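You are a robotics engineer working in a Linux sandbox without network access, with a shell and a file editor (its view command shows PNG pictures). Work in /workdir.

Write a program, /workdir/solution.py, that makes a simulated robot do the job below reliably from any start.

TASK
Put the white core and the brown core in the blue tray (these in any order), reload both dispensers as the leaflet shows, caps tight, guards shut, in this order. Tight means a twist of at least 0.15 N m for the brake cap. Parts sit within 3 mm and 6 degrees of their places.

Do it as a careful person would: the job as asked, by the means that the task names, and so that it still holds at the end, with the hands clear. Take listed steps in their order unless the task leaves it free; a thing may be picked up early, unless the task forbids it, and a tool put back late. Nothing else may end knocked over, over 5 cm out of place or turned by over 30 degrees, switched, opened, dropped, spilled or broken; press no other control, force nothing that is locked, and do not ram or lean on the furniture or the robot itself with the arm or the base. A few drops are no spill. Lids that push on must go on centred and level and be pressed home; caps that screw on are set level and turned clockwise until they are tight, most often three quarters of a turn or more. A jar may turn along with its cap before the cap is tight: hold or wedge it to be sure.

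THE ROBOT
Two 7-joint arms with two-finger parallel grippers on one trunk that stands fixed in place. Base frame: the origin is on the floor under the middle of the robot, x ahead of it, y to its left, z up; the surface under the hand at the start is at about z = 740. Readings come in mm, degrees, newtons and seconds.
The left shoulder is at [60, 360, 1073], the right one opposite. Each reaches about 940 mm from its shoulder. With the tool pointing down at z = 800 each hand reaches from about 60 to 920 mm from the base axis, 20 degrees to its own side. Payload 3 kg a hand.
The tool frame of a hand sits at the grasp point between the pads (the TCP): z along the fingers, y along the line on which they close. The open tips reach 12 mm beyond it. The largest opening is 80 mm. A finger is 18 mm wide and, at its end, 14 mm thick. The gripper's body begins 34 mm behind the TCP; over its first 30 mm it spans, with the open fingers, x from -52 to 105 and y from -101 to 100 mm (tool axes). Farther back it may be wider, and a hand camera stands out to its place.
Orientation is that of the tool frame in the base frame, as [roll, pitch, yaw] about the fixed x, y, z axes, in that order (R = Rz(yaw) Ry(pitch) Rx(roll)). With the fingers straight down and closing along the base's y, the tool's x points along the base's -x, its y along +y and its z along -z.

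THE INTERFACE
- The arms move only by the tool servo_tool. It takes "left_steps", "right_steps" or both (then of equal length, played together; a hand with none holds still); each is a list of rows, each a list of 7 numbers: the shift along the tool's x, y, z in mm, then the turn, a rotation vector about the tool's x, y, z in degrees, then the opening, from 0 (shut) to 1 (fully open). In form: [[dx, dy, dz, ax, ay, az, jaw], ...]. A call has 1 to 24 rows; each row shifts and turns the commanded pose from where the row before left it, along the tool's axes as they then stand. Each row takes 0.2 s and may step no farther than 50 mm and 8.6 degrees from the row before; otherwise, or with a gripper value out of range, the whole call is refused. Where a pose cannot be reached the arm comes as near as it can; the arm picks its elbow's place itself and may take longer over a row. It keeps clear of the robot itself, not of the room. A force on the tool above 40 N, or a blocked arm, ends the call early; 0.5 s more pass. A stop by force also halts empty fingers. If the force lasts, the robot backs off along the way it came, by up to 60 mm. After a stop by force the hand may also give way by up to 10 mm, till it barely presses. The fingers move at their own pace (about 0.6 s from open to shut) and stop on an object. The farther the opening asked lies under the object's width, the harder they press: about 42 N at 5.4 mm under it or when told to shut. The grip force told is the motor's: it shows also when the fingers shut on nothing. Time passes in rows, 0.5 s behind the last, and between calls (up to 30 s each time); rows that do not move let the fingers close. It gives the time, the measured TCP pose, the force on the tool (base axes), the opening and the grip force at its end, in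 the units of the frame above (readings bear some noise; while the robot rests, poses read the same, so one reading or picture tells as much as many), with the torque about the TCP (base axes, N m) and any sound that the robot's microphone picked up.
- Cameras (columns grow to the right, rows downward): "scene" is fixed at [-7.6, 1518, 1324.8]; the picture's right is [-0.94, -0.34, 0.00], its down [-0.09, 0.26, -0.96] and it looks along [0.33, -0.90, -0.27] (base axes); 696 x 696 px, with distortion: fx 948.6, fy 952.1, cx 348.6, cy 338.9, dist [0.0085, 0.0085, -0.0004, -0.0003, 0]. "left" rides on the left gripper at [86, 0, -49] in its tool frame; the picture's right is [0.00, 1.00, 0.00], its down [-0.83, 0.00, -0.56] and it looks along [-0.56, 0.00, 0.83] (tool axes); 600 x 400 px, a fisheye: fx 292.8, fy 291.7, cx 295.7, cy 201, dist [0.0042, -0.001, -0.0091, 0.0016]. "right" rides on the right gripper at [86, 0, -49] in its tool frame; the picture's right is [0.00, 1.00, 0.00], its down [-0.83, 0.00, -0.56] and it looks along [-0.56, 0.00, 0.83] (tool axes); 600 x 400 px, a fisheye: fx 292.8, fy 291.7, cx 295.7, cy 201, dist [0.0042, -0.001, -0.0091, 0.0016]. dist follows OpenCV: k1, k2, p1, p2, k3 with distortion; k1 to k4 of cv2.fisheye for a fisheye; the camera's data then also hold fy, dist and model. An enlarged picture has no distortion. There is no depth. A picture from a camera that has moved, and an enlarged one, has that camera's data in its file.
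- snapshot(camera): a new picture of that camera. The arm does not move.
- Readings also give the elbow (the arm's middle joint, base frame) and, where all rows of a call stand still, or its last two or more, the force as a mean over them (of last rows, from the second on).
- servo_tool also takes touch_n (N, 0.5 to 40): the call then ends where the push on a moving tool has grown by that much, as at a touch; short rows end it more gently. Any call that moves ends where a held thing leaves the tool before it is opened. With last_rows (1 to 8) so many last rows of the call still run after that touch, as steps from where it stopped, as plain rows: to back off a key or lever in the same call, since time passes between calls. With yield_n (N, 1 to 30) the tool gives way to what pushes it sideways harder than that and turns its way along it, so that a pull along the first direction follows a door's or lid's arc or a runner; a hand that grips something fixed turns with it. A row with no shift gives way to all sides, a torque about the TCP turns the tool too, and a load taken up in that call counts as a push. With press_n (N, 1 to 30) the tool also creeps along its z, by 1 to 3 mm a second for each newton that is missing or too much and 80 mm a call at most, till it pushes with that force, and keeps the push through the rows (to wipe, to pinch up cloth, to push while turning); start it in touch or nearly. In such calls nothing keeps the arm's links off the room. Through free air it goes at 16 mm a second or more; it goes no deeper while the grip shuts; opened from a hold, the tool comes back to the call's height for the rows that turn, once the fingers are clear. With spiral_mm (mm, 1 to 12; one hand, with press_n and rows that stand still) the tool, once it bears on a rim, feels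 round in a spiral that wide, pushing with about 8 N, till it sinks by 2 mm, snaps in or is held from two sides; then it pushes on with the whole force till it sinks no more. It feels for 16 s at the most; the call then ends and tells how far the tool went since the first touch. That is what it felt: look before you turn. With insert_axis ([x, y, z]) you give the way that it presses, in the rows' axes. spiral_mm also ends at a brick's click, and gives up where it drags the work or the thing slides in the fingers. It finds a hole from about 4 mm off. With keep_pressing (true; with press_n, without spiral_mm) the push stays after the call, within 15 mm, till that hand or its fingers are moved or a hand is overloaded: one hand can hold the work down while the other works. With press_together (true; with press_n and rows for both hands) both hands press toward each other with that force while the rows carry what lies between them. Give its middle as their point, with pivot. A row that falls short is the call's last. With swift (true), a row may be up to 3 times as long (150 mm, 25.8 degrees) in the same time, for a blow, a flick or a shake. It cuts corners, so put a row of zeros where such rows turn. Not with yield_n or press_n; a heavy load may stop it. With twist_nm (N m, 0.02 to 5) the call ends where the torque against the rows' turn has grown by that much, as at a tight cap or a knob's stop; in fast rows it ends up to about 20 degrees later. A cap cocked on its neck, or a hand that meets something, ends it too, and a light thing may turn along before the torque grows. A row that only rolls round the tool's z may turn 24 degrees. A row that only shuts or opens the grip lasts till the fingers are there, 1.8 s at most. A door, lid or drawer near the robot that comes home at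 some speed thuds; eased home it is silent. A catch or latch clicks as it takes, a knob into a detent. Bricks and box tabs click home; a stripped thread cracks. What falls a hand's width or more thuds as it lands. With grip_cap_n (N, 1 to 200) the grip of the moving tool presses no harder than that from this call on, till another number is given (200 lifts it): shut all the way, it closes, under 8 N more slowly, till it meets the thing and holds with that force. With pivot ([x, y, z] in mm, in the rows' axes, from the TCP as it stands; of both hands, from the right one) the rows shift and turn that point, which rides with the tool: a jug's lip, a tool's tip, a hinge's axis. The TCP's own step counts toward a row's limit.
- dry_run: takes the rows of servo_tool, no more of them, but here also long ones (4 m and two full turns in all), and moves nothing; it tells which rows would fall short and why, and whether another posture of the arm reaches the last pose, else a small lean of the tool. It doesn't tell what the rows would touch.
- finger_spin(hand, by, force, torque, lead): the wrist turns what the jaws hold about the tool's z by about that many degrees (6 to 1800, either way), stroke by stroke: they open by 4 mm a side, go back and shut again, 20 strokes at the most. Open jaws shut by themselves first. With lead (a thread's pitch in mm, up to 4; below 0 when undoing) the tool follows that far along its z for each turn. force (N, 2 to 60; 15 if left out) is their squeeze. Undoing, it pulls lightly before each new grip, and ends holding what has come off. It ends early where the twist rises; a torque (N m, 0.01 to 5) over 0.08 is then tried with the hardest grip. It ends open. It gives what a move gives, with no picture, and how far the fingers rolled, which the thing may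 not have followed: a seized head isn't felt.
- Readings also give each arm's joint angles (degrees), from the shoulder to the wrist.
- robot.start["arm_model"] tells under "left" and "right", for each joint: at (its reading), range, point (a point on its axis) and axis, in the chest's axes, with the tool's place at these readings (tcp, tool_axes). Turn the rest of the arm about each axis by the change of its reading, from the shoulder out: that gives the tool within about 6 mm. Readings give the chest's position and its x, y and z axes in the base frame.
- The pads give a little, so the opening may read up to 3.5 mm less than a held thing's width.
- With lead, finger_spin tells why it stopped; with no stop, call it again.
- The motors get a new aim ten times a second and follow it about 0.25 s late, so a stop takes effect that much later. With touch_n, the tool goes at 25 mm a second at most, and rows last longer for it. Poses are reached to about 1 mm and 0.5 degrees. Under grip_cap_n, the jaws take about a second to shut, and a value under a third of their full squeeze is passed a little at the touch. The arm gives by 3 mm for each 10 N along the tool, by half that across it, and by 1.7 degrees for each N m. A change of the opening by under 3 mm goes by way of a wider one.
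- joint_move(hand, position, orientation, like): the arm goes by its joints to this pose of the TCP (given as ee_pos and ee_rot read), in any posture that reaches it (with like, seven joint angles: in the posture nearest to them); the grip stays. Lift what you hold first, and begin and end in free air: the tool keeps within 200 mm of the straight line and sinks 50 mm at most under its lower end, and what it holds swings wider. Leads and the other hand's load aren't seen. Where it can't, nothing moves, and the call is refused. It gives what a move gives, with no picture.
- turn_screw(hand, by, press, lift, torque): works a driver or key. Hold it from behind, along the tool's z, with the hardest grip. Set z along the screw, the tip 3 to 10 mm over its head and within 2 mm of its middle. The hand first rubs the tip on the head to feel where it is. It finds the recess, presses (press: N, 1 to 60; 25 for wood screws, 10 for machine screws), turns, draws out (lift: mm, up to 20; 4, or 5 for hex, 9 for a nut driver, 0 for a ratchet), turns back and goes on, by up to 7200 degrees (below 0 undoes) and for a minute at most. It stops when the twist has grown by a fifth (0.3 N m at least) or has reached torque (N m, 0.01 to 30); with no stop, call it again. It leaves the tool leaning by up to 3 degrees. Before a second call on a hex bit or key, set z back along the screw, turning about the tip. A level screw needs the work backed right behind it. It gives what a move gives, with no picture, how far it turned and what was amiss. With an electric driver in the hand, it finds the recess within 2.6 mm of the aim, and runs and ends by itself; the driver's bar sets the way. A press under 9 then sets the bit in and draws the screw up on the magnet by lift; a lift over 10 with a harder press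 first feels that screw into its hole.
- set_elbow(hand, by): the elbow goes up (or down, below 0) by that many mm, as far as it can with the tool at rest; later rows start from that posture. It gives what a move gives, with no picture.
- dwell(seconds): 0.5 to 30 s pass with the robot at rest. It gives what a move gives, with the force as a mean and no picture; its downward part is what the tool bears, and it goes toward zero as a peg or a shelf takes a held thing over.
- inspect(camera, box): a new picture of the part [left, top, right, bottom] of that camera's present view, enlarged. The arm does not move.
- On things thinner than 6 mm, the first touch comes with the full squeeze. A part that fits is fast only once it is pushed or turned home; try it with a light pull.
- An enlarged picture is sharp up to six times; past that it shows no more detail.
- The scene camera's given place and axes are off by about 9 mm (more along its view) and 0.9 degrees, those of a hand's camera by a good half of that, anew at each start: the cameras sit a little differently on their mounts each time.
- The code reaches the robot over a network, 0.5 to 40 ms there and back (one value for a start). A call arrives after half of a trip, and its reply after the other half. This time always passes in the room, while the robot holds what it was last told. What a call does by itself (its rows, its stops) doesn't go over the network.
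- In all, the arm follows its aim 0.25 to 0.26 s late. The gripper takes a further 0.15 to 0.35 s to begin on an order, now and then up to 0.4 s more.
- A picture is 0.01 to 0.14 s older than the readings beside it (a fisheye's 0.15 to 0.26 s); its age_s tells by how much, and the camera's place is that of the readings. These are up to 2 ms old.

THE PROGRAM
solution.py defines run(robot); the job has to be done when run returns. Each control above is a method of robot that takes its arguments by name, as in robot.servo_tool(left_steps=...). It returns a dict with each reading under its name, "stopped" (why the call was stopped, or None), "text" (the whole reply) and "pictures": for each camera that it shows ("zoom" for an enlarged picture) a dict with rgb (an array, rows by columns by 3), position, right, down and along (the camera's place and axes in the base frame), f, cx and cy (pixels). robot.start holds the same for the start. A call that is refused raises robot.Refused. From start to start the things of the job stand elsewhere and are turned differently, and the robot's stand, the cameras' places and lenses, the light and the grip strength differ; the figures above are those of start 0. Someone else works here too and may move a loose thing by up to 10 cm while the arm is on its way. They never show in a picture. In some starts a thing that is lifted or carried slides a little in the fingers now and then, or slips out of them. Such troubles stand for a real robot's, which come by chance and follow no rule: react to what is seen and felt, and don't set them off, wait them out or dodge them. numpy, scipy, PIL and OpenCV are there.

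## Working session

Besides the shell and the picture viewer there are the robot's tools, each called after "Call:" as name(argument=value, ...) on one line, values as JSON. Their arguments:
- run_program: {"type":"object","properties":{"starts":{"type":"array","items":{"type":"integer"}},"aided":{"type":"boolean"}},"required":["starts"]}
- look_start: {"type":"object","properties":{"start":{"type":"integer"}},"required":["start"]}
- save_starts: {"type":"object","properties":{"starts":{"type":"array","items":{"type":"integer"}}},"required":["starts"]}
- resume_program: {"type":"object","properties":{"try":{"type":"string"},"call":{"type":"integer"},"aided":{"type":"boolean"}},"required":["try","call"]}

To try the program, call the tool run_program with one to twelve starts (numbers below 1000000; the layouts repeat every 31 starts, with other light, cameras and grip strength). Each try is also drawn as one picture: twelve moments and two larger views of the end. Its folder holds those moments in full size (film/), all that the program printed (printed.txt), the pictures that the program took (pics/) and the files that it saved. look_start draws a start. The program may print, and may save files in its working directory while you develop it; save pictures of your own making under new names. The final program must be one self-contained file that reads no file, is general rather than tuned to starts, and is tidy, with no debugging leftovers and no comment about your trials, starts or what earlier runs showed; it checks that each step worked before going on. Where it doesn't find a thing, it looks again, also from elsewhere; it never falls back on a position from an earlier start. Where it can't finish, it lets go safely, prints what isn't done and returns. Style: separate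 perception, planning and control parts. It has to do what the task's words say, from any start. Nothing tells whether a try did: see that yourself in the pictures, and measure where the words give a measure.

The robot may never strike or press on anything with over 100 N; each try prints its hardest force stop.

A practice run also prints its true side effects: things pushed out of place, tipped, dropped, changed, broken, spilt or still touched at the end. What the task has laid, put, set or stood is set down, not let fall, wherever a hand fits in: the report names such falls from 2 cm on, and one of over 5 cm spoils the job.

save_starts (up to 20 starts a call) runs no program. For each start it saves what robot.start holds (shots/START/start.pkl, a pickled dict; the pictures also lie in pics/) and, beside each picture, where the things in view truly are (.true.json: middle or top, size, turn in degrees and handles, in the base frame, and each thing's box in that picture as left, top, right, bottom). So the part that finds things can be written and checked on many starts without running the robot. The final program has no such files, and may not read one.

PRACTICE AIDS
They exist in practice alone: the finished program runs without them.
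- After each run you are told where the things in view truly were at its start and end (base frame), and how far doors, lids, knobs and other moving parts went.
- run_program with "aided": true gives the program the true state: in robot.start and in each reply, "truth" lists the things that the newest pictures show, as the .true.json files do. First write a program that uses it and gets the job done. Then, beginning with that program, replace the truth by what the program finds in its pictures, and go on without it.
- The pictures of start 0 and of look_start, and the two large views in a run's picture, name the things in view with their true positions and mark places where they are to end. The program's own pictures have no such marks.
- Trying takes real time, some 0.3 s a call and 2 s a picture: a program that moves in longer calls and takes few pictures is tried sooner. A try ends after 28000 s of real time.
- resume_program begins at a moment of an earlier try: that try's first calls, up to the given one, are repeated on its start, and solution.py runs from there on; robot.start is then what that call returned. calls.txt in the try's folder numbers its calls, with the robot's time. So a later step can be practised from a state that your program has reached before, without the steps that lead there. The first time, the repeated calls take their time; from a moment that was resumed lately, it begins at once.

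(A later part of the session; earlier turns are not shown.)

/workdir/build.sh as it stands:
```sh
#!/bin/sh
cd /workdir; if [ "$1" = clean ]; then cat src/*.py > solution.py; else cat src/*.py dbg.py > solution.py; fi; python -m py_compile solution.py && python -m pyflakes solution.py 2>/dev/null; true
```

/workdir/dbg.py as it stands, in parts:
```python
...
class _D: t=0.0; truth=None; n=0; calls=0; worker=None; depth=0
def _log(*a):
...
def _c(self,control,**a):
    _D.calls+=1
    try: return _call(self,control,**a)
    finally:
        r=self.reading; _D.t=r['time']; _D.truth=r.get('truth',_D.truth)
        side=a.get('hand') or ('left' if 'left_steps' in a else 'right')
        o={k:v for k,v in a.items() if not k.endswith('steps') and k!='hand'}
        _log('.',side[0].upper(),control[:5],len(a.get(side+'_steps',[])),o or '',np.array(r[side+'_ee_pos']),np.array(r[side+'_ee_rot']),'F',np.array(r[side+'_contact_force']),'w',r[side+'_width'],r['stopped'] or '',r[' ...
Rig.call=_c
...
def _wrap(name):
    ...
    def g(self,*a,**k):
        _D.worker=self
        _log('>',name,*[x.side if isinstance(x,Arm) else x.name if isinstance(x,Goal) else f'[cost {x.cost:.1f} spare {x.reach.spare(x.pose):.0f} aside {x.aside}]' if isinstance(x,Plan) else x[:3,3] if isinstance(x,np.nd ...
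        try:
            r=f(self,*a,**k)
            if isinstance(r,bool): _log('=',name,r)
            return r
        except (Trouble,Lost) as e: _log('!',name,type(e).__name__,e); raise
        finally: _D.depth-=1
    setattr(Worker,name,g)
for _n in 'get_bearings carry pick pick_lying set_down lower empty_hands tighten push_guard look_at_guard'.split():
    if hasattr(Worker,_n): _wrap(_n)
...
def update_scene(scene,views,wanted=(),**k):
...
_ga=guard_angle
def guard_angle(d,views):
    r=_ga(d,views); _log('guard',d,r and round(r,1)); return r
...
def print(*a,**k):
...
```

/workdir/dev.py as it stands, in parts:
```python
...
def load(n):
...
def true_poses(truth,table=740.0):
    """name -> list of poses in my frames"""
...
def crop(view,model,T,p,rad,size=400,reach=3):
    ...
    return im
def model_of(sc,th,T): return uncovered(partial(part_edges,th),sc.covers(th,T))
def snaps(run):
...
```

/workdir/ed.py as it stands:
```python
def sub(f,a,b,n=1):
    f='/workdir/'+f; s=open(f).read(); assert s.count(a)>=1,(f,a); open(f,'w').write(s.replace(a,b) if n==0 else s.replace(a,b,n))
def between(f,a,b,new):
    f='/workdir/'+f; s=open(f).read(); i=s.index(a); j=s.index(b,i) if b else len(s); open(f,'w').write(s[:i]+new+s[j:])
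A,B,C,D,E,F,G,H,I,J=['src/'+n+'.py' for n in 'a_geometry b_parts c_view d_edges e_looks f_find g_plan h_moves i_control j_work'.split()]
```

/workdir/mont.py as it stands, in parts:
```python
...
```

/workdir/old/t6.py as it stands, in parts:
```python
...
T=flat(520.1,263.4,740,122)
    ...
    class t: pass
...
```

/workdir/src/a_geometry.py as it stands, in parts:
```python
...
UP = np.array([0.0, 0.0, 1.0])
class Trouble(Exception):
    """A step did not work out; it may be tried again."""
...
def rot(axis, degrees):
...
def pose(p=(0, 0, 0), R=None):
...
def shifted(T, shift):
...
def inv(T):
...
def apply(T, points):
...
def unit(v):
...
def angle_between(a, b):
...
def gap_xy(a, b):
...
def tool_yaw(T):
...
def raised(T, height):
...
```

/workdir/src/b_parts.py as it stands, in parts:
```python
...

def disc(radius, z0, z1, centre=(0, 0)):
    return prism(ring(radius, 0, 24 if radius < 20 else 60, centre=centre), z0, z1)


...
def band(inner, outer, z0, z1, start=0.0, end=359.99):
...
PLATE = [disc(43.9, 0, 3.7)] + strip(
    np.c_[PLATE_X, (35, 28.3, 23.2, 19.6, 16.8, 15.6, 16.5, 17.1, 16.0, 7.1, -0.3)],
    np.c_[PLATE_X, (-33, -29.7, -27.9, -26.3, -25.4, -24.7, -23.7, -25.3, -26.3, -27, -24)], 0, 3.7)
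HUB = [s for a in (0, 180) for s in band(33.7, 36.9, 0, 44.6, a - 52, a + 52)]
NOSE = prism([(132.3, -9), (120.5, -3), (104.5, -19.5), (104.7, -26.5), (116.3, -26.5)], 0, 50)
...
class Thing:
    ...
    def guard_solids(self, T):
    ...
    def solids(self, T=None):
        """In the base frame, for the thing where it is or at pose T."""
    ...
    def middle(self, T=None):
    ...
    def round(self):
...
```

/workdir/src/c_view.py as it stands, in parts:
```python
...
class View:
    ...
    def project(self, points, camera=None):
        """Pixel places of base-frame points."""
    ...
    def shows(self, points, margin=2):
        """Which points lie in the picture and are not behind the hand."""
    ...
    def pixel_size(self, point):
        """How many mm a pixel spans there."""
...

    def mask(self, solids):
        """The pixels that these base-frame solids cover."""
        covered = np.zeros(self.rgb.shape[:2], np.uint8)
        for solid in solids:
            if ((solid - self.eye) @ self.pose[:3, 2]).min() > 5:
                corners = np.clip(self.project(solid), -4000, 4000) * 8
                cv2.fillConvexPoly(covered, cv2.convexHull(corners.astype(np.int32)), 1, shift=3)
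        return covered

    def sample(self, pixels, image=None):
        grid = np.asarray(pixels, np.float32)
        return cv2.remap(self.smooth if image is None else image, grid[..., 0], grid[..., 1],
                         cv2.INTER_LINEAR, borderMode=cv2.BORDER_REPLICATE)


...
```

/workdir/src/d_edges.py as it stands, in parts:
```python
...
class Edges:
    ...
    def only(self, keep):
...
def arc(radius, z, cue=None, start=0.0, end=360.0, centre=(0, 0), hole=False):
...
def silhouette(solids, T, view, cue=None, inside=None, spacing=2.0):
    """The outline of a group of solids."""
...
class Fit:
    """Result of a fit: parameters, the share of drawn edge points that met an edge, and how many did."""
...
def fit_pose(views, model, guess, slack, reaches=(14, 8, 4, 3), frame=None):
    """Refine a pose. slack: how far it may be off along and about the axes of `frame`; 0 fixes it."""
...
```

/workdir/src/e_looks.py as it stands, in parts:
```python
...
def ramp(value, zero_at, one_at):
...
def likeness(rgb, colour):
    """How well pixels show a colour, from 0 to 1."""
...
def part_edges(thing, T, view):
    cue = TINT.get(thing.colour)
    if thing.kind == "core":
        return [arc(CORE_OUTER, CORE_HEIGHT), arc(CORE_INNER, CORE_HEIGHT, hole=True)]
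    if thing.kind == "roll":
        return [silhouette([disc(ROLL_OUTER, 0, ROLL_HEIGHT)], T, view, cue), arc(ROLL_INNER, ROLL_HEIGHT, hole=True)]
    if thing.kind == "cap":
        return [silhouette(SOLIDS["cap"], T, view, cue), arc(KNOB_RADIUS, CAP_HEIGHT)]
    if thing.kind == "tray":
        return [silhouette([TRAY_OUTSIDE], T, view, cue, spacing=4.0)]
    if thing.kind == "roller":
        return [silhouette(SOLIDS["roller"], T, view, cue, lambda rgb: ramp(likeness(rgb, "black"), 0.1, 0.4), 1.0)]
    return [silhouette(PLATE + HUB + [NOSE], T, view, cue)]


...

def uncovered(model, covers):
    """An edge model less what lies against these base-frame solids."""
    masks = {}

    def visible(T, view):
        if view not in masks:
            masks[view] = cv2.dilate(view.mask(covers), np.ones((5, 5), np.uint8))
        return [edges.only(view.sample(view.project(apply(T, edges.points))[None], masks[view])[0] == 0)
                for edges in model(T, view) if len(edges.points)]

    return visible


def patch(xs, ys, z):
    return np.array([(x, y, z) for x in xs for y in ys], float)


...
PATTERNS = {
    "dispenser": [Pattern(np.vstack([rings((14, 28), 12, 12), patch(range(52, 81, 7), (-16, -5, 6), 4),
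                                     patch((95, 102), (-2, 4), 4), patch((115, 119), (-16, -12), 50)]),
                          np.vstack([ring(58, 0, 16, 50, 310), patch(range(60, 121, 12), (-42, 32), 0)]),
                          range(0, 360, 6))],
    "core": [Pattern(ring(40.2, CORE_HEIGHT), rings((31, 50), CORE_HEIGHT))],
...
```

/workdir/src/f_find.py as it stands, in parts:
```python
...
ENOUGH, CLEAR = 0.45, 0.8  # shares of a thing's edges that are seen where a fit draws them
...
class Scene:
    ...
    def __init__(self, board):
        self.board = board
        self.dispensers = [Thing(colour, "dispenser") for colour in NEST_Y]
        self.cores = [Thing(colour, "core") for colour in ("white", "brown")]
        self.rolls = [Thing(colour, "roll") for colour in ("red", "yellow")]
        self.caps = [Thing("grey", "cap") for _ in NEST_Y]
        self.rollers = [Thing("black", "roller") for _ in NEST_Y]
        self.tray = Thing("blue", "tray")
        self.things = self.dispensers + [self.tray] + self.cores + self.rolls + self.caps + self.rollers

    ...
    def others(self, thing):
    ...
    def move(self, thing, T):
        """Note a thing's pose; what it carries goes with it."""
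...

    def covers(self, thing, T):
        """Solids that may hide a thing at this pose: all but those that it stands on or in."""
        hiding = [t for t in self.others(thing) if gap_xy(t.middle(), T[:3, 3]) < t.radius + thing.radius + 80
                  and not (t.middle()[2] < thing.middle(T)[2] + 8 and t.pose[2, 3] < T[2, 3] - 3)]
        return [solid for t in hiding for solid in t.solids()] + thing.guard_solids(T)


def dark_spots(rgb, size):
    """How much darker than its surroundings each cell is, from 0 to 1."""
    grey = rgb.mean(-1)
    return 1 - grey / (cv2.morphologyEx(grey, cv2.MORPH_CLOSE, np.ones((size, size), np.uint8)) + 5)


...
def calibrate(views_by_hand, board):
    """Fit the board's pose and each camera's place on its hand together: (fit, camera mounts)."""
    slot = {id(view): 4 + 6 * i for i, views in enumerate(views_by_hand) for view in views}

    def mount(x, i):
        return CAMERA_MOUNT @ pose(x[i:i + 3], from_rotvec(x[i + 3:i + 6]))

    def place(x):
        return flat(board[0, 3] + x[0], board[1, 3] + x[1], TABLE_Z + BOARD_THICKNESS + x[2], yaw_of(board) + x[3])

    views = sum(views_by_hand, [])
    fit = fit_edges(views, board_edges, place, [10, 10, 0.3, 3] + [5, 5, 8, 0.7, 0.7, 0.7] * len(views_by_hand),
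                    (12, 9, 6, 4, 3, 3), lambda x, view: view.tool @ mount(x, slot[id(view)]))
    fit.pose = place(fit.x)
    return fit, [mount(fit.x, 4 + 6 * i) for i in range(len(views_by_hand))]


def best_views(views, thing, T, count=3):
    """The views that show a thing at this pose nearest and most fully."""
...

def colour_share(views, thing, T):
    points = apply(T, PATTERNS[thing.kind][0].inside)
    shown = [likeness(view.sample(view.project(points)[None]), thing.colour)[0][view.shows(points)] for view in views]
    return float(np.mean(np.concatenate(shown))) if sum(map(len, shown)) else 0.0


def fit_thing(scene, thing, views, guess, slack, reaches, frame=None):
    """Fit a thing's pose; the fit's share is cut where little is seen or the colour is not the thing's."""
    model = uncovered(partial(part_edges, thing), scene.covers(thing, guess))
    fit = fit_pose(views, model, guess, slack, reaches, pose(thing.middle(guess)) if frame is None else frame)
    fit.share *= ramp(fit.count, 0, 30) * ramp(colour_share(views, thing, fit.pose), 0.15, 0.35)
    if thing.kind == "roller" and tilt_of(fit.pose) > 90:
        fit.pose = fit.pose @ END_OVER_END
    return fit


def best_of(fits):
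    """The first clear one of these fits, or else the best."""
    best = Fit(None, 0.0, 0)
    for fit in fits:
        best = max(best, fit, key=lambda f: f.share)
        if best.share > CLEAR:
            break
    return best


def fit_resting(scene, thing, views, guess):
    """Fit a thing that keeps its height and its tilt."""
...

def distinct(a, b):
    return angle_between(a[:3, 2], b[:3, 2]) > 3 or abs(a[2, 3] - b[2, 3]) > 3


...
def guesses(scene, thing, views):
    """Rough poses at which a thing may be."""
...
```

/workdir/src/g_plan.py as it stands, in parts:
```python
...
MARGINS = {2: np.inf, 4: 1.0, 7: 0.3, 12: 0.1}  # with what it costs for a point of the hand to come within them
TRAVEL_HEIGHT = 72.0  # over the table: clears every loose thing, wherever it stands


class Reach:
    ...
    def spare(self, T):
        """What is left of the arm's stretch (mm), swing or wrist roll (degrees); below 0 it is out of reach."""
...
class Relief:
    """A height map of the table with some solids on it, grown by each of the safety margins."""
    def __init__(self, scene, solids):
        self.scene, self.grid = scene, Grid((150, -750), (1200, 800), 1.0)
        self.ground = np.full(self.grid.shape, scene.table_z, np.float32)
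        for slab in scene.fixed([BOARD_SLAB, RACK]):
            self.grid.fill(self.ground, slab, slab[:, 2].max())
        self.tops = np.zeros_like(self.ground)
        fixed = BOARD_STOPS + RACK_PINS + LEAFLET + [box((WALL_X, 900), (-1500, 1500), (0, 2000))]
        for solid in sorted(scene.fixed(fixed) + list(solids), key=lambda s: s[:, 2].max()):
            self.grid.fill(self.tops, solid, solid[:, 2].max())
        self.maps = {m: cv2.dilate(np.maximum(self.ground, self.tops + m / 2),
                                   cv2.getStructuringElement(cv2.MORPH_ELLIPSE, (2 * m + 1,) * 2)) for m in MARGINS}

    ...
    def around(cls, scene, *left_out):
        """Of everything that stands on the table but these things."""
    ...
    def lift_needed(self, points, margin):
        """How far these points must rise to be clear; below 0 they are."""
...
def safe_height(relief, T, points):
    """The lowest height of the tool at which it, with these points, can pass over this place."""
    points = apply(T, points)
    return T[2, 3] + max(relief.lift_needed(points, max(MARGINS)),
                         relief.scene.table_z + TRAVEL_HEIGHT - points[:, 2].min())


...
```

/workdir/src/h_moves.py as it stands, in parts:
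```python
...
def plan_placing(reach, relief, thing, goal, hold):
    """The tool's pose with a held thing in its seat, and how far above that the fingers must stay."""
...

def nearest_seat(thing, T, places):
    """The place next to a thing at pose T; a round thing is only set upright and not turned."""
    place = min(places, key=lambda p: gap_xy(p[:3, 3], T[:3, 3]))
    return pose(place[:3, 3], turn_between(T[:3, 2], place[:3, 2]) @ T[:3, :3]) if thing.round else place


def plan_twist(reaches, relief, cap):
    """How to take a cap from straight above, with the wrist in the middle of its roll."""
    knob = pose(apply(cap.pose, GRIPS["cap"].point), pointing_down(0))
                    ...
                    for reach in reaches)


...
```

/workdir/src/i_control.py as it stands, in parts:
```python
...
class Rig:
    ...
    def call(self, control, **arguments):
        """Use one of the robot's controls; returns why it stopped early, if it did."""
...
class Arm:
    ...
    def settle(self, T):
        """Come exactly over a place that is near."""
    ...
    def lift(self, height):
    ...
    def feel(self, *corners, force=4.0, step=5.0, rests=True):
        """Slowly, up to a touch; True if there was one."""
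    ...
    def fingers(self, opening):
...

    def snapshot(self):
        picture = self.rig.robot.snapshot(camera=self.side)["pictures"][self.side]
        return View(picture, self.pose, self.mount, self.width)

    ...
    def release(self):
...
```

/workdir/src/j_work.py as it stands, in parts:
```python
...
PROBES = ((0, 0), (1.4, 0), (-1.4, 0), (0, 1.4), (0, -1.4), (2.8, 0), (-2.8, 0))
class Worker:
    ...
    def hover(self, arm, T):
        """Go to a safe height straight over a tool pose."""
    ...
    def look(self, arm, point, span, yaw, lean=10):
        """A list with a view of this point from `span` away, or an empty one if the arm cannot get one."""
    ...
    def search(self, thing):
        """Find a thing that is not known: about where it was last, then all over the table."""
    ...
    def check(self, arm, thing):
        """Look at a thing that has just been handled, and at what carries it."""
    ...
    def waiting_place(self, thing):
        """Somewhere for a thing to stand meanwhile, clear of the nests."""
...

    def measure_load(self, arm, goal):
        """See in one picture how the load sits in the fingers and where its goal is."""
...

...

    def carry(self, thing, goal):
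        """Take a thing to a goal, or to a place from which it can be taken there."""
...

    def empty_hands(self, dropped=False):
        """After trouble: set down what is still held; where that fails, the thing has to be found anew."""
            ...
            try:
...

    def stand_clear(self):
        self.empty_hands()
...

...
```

View /workdir/v/a.png

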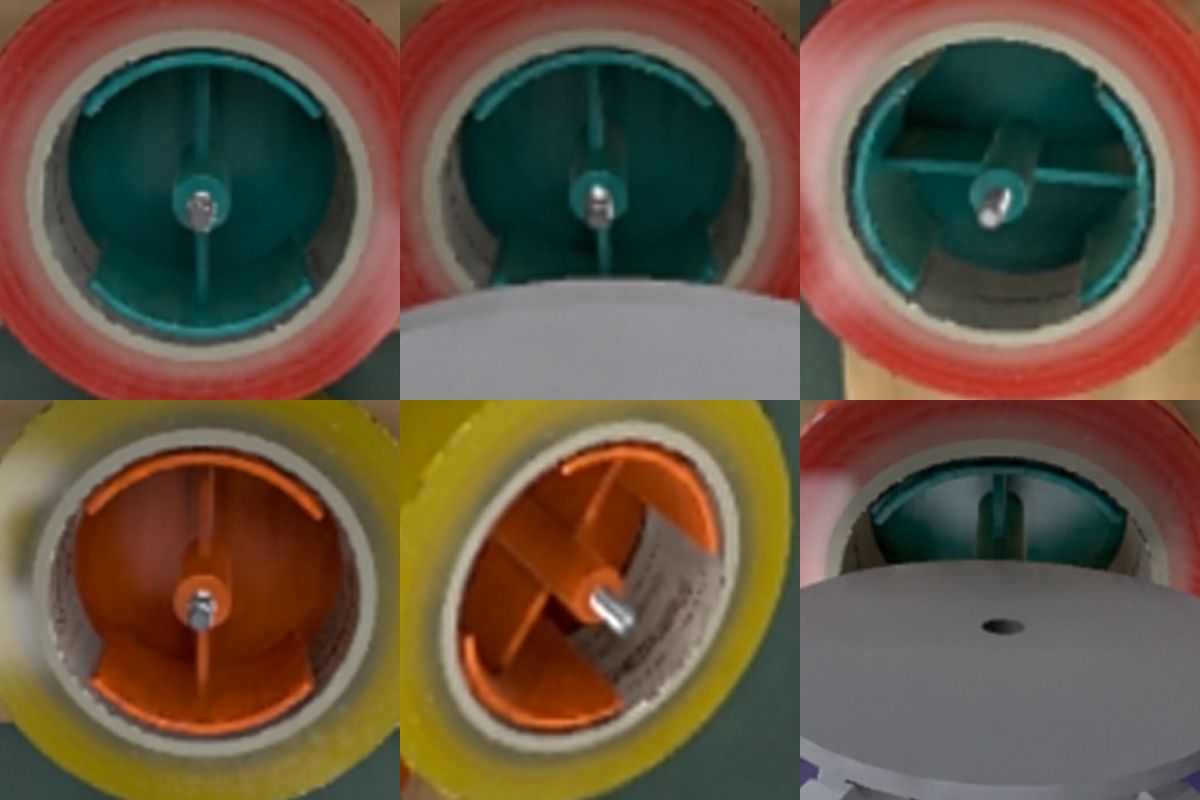

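```bash
cd /workdir && python - <<'E'
from ed import *
between(C,'    def mask(self, solids):','    def sample(','''    def mask(self, solids):
        """For each pixel, the top height of the highest of these base-frame solids that covers it, or 0."""
        covered = np.zeros(self.rgb.shape[:2], np.float32)
        for solid in sorted(solids, key=top_of):
            if ((solid - self.eye) @ self.pose[:3, 2]).min() > 5:
                corners = np.clip(self.project(solid), -4000, 4000) * 8
                cv2.fillConvexPoly(covered, cv2.convexHull(corners.astype(np.int32)), top_of(solid), shift=3)
        return covered

''')
sub(B,'''def disc(''','''def top_of(solid):
    return float(solid[:, 2].max())


def disc(''')
sub(G,'slab, slab[:, 2].max())','slab, top_of(slab))')
sub(G,'key=lambda s: s[:, 2].max()):','key=top_of):')
sub(G,'solid, solid[:, 2].max())','solid, top_of(solid))')
between(E,'def uncovered(','def patch(','''class Covers:
    """Base-frame solids that hide what lies behind and under their tops."""

    def __init__(self, solids):
        self.solids, self.masks = solids, {}

    def leave(self, view, points):
        """Which of these points the view shows."""
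        if view not in self.masks:
            self.masks[view] = cv2.dilate(view.mask(self.solids), np.ones((5, 5), np.uint8))
        return view.shows(points) & (view.sample(view.project(points)[None], self.masks[view])[0] < points[:, 2] + 4)

    def trim(self, model, T, view):
        """What is left of an edge model."""
        return [edges.only(self.leave(view, apply(T, edges.points))) for edges in model(T, view) if len(edges.points)]


''')
sub(E,'''    return [silhouette(PLATE + HUB + [NOSE], T, view, cue)]
''','''    rims = [arc(radius, HUB_RIM, cue, a - 48, a + 48, hole=radius == HUB_INNER)
            for radius in (HUB_INNER, HUB_OUTER) for a in (0, 180)]
    return [silhouette(PLATE + HUB + [NOSE], T, view, cue)] + rims
''')
sub(B,'HUB = [s for a in (0, 180) for s in band(33.7, 36.9, 0, 44.6, a - 52, a + 52)]','''HUB_INNER, HUB_OUTER, HUB_RIM = 33.7, 36.9, 44.6
HUB = [s for a in (0, 180) for s in band(HUB_INNER, HUB_OUTER, 0, HUB_RIM, a - 52, a + 52)]''')
between(F,'    def covers(self','def dark_spots','''    def covers(self, thing, T):
        """What may hide a thing at this pose."""
        near = [t for t in self.others(thing) if gap_xy(t.middle(), T[:3, 3]) < t.radius + thing.radius + 80 or t.held]
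        return Covers([solid for t in near for solid in t.solids()] + thing.guard_solids(T))


''')
between(F,'def colour_share(','    if thing.kind == "roller" and tilt','''def colour_share(views, thing, T, covers):
    points = apply(T, PATTERNS[thing.kind][0].inside)
    shown = np.concatenate([likeness(view.sample(view.project(points)[None]), thing.colour)[0][covers.leave(view, points)]
                            for view in views])
    return float(shown.mean()) if len(shown) else 0.0


def fit_thing(scene, thing, views, guess, slack, reaches, frame=None):
    """Fit a thing's pose; the fit's share is cut where little is seen or the colour is not the thing's."""
    covers = scene.covers(thing, guess)
    model = partial(covers.trim, partial(part_edges, thing))
    fit = fit_pose(views, model, guess, slack, reaches, pose(thing.middle(guess)) if frame is None else frame)
    fit.share *= ramp(fit.count, 0, 30) * ramp(colour_share(views, thing, fit.pose, covers), 0.15, 0.35)
''')
sub(F,'[10, 10, 0.3, 3] + [5, 5, 8,','[10, 10, 0.3, 3] + [5, 5, 12,')
between(F,'def distinct(','def guard_angle','''def plainer(plain, askew):
    """Of two fits the one that lets a thing lie askew, but only if it is clearly better and truly differs."""
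    if askew.share < plain.share + 0.12:
        return plain
    a, b = askew.pose, askew.pose if plain.pose is None else plain.pose
    return askew if plain.pose is None or angle_between(a[:3, 2], b[:3, 2]) > 3 or abs(a[2, 3] - b[2, 3]) > 3 else plain


def fit_settled(scene, thing, views, guess):
    """Fit a thing that should rest as guessed but may have come to lie askew."""
    resting = fit_resting(scene, thing, views, guess)
    if resting.share > CLEAR or resting.share < 0.1:
        return resting
    return plainer(resting, best_of(fit_thing(scene, thing, views, resting.pose, (8, 8, 5, 6, 6, 6), reaches)
                                    for reaches in ((5, 4, 3), (12, 8, 6, 4, 3))))


def fit_in_hand(scene, thing, view):
    """Fit a thing between the pads, where it can have slid and, less often, swung."""
    reaches = [round(mm / view.pixel_size(view.tool[:3, 3])) + 2 for mm in (4, 2.5, 1.2, 0.6, 0.4)]

    def fit(slides, swings, swing_slack):
        slack = (4, 0.3, 4, 0, swing_slack, 0 if thing.round else 4)
        starts = [view.tool @ pose(slide, rot("y", swing)) @ inv(view.tool) for slide in slides for swing in swings]
        return best_of(fit_thing(scene, thing, [view], T @ thing.pose, slack, reaches, view.tool) for T in starts)

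    slid = fit(((0, 0, 0), (0, 0, 6), (0, 0, 12), (6, 0, 0), (-6, 0, 0), (0, 0, -6)), (0,), 0)
    return slid if slid.share > CLEAR else plainer(slid, fit(((0, 0, 0), (0, 0, 6)), (0, 12, -12), 5))


''')
sub(G,'''TRAVEL_HEIGHT = 72.0  # over the table: clears every loose thing, wherever it stands
''','''TRAVEL_HEIGHT = 72.0  # over the table: clears every loose thing, wherever it stands
SLIDE_ROOM = 14.0  # kept under a load besides the margins, since it may slide down in the fingers
''')
sub(G,'max(relief.lift_needed(points, max(MARGINS)),','max(relief.lift_needed(points, max(MARGINS)) + SLIDE_ROOM,')
sub(I,'''    def snapshot(self):
''','''    def snapshot(self):
        self.rig.call("dwell", seconds=0.5)  # a picture is older than the readings, so the arm must have come to rest
''')
sub('dbg.py','''    _D.calls+=1
    r=self.rig.robot.snapshot''','''    self.rig.call('dwell',seconds=0.5); _D.calls+=1
    r=self.rig.robot.snapshot''')
sub('dbg.py',"        _log('.',side","        if control!='dwell': _log('.',side")
sub('dev.py',"return uncovered(partial(part_edges,th),sc.covers(th,T))","return partial(sc.covers(th,T).trim,partial(part_edges,th))")
E
cat t6.py
```

```text
from dev import *
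import time
for n in [int(a) for a in sys.argv[1:]] or ALL:
    sc,views,truth=load(n); P=true_poses(truth); t0=time.time(); out=[]
    update_scene(sc,views,sc.things); t1=time.time()
    update_scene(sc,views,sc.things)
    for th in sc.things:
        if th.pose is None: out.append('NONE'); continue
        f=fit_resting(sc,th,best_views(views,th,th.pose),th.pose)
        L=P[f'{th.colour} {th.kind}']
        e=min(gap_xy(th.middle(),th.middle(T)) for T in L) if L else -1
        out.append(f'{th.colour[0]}{th.kind[:2]} {f.share:.2f} {e:.1f}'+(f' t{tilt_of(th.pose):.0f}' if tilt_of(th.pose)>.1 else '')+(f' g{th.guard:.0f}' if th.guard else '')+('!!' if e>2 else ''))
    print(n,'|'.join(out),round(t1-t0),round(time.time()-t1),flush=True)
```

```bash
cd /workdir && python - <<'E'
from ed import *
sub(F,'best = Fit(None, 0.0, 0)','best = Fit(None, -1.0, 0)')
between(F,'def plainer(','def fit_settled','''def plainer(plain, askew):
    """Of two fits, the one that lets a thing lie askew only if it is clearly better and truly differs."""
    a, b = plain.pose, askew.pose
    differs = angle_between(a[:3, 2], b[:3, 2]) > 3 or abs(a[2, 3] - b[2, 3]) > 3
    return askew if differs and askew.share > plain.share + 0.12 else plain


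''')
between(J,'    def measure_load(','    def carry(','''    def sight(self, arm, goal, T):
        """Before the tool goes to pose T: see how the load sits in the fingers and where its goal is."""
        thing, target = arm.load, apply(T @ arm.in_hand, UP * goal.entry)
        for turn in (0, 90, -90):
            views = self.look(arm, target, 160, tool_yaw(T) + turn, 0) or [self.snapshot(arm)]
            fit = fit_in_hand(self.scene, thing, views[0])
            if fit.share > ENOUGH:
                break
        else:
            raise Trouble("it hangs askew in the fingers")
        arm.in_hand = inv(views[0].tool) @ fit.pose
        self.scene.move(thing, fit.pose)
        update_scene(self.scene, views, [goal.base])
        if goal.base is not None:
            self.search(goal.base)
            if goal.base.goal is not None and not goal.base.done:
                raise Trouble(f"{goal.base} has left its nest")

    def set_down(self, arm, goal):
        """Seat the arm's load at a goal and let go; False if the arm cannot get it there."""
        def placing():
            return plan_placing(arm.reach, Relief.around(self.scene), thing, goal, inv(arm.in_hand))

        thing = arm.load
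        for _ in range(3):
            if (plan := placing()) is None:
                return False
            self.sight(arm, goal, plan.pose)
            if (plan := placing()) is None:
                return False
            self.hover(arm, plan.pose)
            if not arm.feel(raised(plan.pose, goal.entry + 8)) and self.lower(arm, plan, goal):
                self.scene.move(thing, plan.pose @ arm.in_hand)
                thing.base = goal.base
                arm.release()
                arm.lift(40)
                self.check(arm, thing)
                return True
        raise Trouble(f"it does not go into {goal.name}")

    def lower(self, arm, plan, goal):
        """Lower the load until it is borne, or as near to that as the fingers have room; True if it went in.

        A load that has gone in is never drawn out again, since that could lift what it sits on.
        """
        def short():
            return arm.pose[2, 3] - plan.pose[2, 3] - plan.above

        across = unit(plan.pose[:3, 1] * [1, 1, 0])
        for away, aside in PROBES if goal.snug else PROBES[:1]:
            T = shifted(plan.pose, away * np.cross(across, UP) + aside * across)
            end = raised(T, plan.above or -9)
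            arm.settle(raised(T, goal.entry + 5))
            touched = arm.feel(end, step=4.0)
            if short() < max(3, goal.entry - plan.above - 5) and (touched or plan.above):
                for force in (7.0, 11.0):
                    if short() > 2.5:
                        arm.feel(end, force=force)
                return True
            arm.move(raised(T, goal.entry + 7), step=10.0)
            if not touched:
                break
        return False

''')
between(J,'    def empty_hands(','    def stand_clear','''    def put_aside(self, arm):
        """Lower the load onto a free place until it is borne, however it hangs in the fingers."""
        thing = arm.load
        plan = plan_placing(arm.reach, Relief.around(self.scene), thing, self.waiting_place(thing), inv(arm.in_hand))
        if plan is not None:
            self.hover(arm, raised(plan.pose, 20))
        arm.feel(raised(arm.aim, self.scene.table_z - arm.aim[2, 3]))

    def empty_hands(self, dropped=False):
        """After trouble: let go of what is still held, which then has to be found anew."""
        for arm in self.rig.arms:
            if (thing := arm.load) is not None:
                if not dropped:
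                    with suppress(Trouble):
                        self.put_aside(arm)
                self.scene.move(thing, arm.pose @ arm.in_hand)
                arm.release()
                thing.pose = None

''')
between(H,'def nearest_seat(','def plan_twist','')
sub('dbg.py',"f'[cost {x.cost:.1f} spare {x.reach.spare(x.pose):.0f} aside {x.aside}]' if isinstance(x,Plan)","f'[cost {x.cost:.1f} spare {x.reach.spare(x.pose):.0f} aside {x.aside}]' if isinstance(x,Plan) and hasattr(x,'reach') else f'[cost {x.cost:.1f} {x.pose[:3,3]} above {x.above}]' if isinstance(x,Plan)")
sub('dbg.py','lower empty_hands','lower put_aside empty_hands')
E
./build.sh; export OMP_NUM_THREADS=1 OPENBLAS_NUM_THREADS=1; L=$(ls cache | sed 's/.pkl//' | sort -n); (python t6.py $(echo $L | cut -d' ' -f1-8) > o1.txt &  python t6.py $(echo $L | cut -d' ' -f9-) > o2.txt; wait); cat o1.txt o2.txt
```

```text
Traceback (most recent call last):
  File "/workdir/t6.py", line 3, in <module>
    for n in [int(a) for a in sys.argv[1:]] or ALL:
              ~~~^^^
ValueError: invalid literal for int() with base 10: 'board15.npy'
Traceback (most recent call last):
  File "/workdir/t6.py", line 3, in <module>
    for n in [int(a) for a in sys.argv[1:]] or ALL:
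              ~~~^^^
ValueError: invalid literal for int() with base 10: 'board0.npy'
```

```bash
cd /workdir && export OMP_NUM_THREADS=1 OPENBLAS_NUM_THREADS=1; L=$(ls cache | grep pkl | sed 's/.pkl//' | sort -n); (python t6.py $(echo $L | cut -d' ' -f1-8) > o1.txt &  python t6.py $(echo $L | cut -d' ' -f9-) > o2.txt; wait); cat o1.txt o2.txt
```

```text
0 tdi 0.78 0.6 g70|odi 0.85 0.5 g70|btr 0.93 0.5|wco 0.99 0.6|bco 0.95 0.6|rro 0.85 0.9|yro 0.92 0.4|gca 0.93 0.6|gca 0.90 0.8|bro 0.91 1.4|bro 0.93 0.8 t90 33 3
1 tdi 0.79 1.3 g70|odi 0.87 0.9 g70|btr 0.76 1.5|wco 0.91 0.6|bco 0.83 0.8|rro 0.94 1.1|yro 0.84 0.7|gca 0.91 0.4|gca 0.90 0.6|bro 0.97 0.7|bro 0.97 0.4 32 3
2 tdi 0.75 0.4 g70|odi 0.82 1.4 g69|btr 0.71 0.6|wco 0.90 1.4|bco 0.85 1.2 t2|rro 0.93 1.2|yro 0.85 1.2|gca 0.96 0.6|gca 0.97 0.3|bro 0.93 0.5|bro 0.84 0.5 34 3
3 tdi 0.81 0.3 g70|odi 0.83 1.1 g69|btr 0.68 0.7|wco 0.99 0.6|bco 0.93 0.2|rro 0.84 0.5|yro 0.82 0.6|gca 0.80 0.8|gca 0.98 1.0|bro 1.00 0.2|bro 0.83 0.0 28 2
4 tdi 0.72 1.2 g70|odi 0.79 1.3 g69|btr 0.83 0.8|wco 0.77 0.4 t0|bco 0.98 0.6|rro 0.73 0.5|yro 0.87 0.5|gca 0.84 0.6|gca 0.85 1.6|bro 0.81 0.6|bro 0.77 0.9 32 3
5 tdi 0.81 0.3 g69|odi 0.75 0.2 g69|btr 0.82 1.9|wco 0.90 0.4|bco 0.91 0.3|rro 0.95 0.1|yro 0.88 0.7|gca 0.90 0.6|gca 0.94 0.5|bro 0.95 1.2|bro 0.74 1.0 29 3
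6 tdi 0.82 0.7 g70|odi 0.80 0.4 g70|btr 0.91 1.5|wco 0.82 489.7!!|bco 0.98 0.3|rro 0.75 0.9|yro 0.88 0.2|gca 0.96 0.6|gca 0.99 0.7|bro 0.92 0.5|bro 0.98 0.7 29 3
7 tdi 0.78 1.2 g70|odi 0.83 0.7 g70|btr 0.92 1.3|wco 0.86 0.8|bco 0.89 0.6|rro 0.86 0.7|yro 0.90 1.1|gca 0.95 0.7|gca 0.91 1.1|bro 1.00 0.6|bro 0.93 0.2 25 2
8 tdi 0.87 0.7 g69|odi 0.81 0.8 g69|btr 0.81 0.5|wco 0.98 0.7|bco 1.00 0.2|rro 0.76 0.5|yro 0.84 0.5|gca 0.75 1.7|gca 0.85 2.0|bro 1.00 0.7|bro 0.98 0.5 33 3
9 tdi 0.76 0.6 g70|odi 0.83 0.4 g69|btr 0.81 1.0|wco 0.97 1.0|bco 0.87 0.3|rro 0.82 0.2|yro 0.88 0.4|gca 0.92 1.7|gca 0.84 0.4|bro 0.92 0.5|bro 0.84 0.5 30 2
10 tdi 0.75 0.5 g70|odi 0.73 1.1 g69|btr 0.79 1.7|wco 0.89 160.2!!|bco 0.87 0.2|rro 0.92 0.5|yro 0.78 0.4|gca 0.98 0.4|gca 0.96 0.7|bro 0.95 1.0|bro 0.70 1.0 t90 33 4
11 tdi 0.81 1.0 g68|odi 0.80 0.2 g69|btr 0.78 1.1|wco 0.96 0.5|bco 0.97 0.2|rro 0.95 0.4|yro 0.87 0.8|gca 0.95 0.3|gca 0.99 0.9|bro 0.89 1.0|bro 0.97 1.1 27 2
12 tdi 0.77 0.8 g69|odi 0.82 0.5 g70|btr 0.80 1.0|wco 0.93 0.2|bco 0.97 0.5|rro 0.92 0.6|yro 0.90 0.3|gca 0.94 0.4|gca 0.92 0.4|bro 0.86 0.5|bro 1.00 0.6 23 2
13 tdi 0.82 0.5 g70|odi 0.85 1.2 g69|btr 0.97 0.7|wco 0.99 0.9|bco 0.89 0.3|rro 0.92 0.6|yro 0.90 0.3|gca 0.95 0.6|gca 0.92 1.1|bro 0.88 0.6|bro 0.80 1.4 28 2
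21 tdi 0.75 1.3 g70|odi 0.83 1.1 g69|btr 0.83 0.8|wco 1.00 1.0|bco 0.89 0.4|rro 0.88 0.9|yro 0.91 0.1|gca 0.82 1.4|gca 0.91 0.5|bro 0.93 0.7|bro 0.96 0.2 26 2
30 tdi 0.65 1.0 g69|odi 0.85 1.1 g70|btr 0.90 0.4|wco 0.85 1.0|bco 0.80 0.4|rro 0.95 0.7|yro 0.92 0.9|gca 0.85 0.6|gca 0.83 1.5|bro 0.64 0.5 t70|bro 0.65 1.4 36 3
```

```bash
cd /workdir && cat > t27.py <<'E'
from dev import *
n=int(sys.argv[1]); sc,views,truth=load(n); P=true_poses(truth)
update_scene(sc,views,sc.dispensers+[sc.tray]); th=sc.cores[0]; ims=[]
print('true',P['white core'][0][:3,3],'rolls',[P[c+' roll'][0][:3,3] for c in('red','yellow')])
for g in guesses(sc,th,views):
    vs=best_views(views,th,g,4); f=fit_settled(sc,th,vs,g); print(g[:3,3],f.pose[:3,3],round(f.share,2),f.count,round(colour_share(vs,th,f.pose,sc.covers(th,f.pose)),2))
g=P['white core'][0]
cv2.imwrite(f'v/b{n}.png',np.hstack([crop(v,model_of(sc,th,g),g,th.middle(g),65,300) for v in best_views(views,th,g,4)]))
E
export OMP_NUM_THREADS=1 OPENBLAS_NUM_THREADS=1; (python t27.py 6 > o1.txt & python t27.py 10 > o2.txt; wait); cat o1.txt o2.txt
```

```text
true [536. 433. 752.] rolls [array([504., 105., 740.]), array([520., -57., 740.])]
[ 556.57 -314.33  752.39] [ 556.38 -313.96  752.39] 0.0 705 0.0
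[535.89 432.72 752.39] [535.79 433.25 752.39] 0.79 567 0.93
[519.52 -57.83 740.39] [519.88 -56.83 740.39] 0.82 671 0.7
[539.52 438.17 740.39] [535.71 433.01 752.8 ] 0.8 543 0.93
true [553. 476. 752.] rolls [array([551., 316., 740.]), array([538.,  14., 740.])]
[ 651.52 -233.77  751.95] [ 651.17 -233.94  751.95] 0.0 674 0.02
[553.3  476.94 751.95] [553.53 476.97 751.95] 0.8 608 0.98
[537.75  14.29 739.95] [538.08  14.84 739.95] 0.79 644 0.74
[549.75 316.29 739.95] [550.58 315.86 739.95] 0.86 678 0.62
[555.75 478.29 739.95] [553.3  476.36 753.53] 0.79 560 0.84
```

```bash
cd /workdir && python - <<'E'
from ed import *
sub(F,'self.cores + self.rolls + self.caps','self.rolls + self.cores + self.caps')
E
export OMP_NUM_THREADS=1 OPENBLAS_NUM_THREADS=1; (python t6.py 6 > o1.txt & python t6.py 10 > o2.txt; wait); cat o1.txt o2.txt; ./build.sh
```

```text
6 tdi 0.82 0.7 g70|odi 0.86 0.5 g70|btr 0.91 1.5|rro 0.75 0.9|yro 0.88 0.2|wco 0.83 0.3 t0|bco 0.98 0.3|gca 0.96 0.6|gca 0.99 0.7|bro 0.92 0.5|bro 0.98 0.7 31 2
10 tdi 0.75 0.5 g70|odi 0.83 1.2 g69|btr 0.79 1.7|rro 0.92 0.5|yro 0.78 0.4|wco 0.84 1.0|bco 0.87 0.2|gca 0.98 0.4|gca 0.96 0.7|bro 0.95 1.0|bro 0.70 1.0 t90 35 2
```

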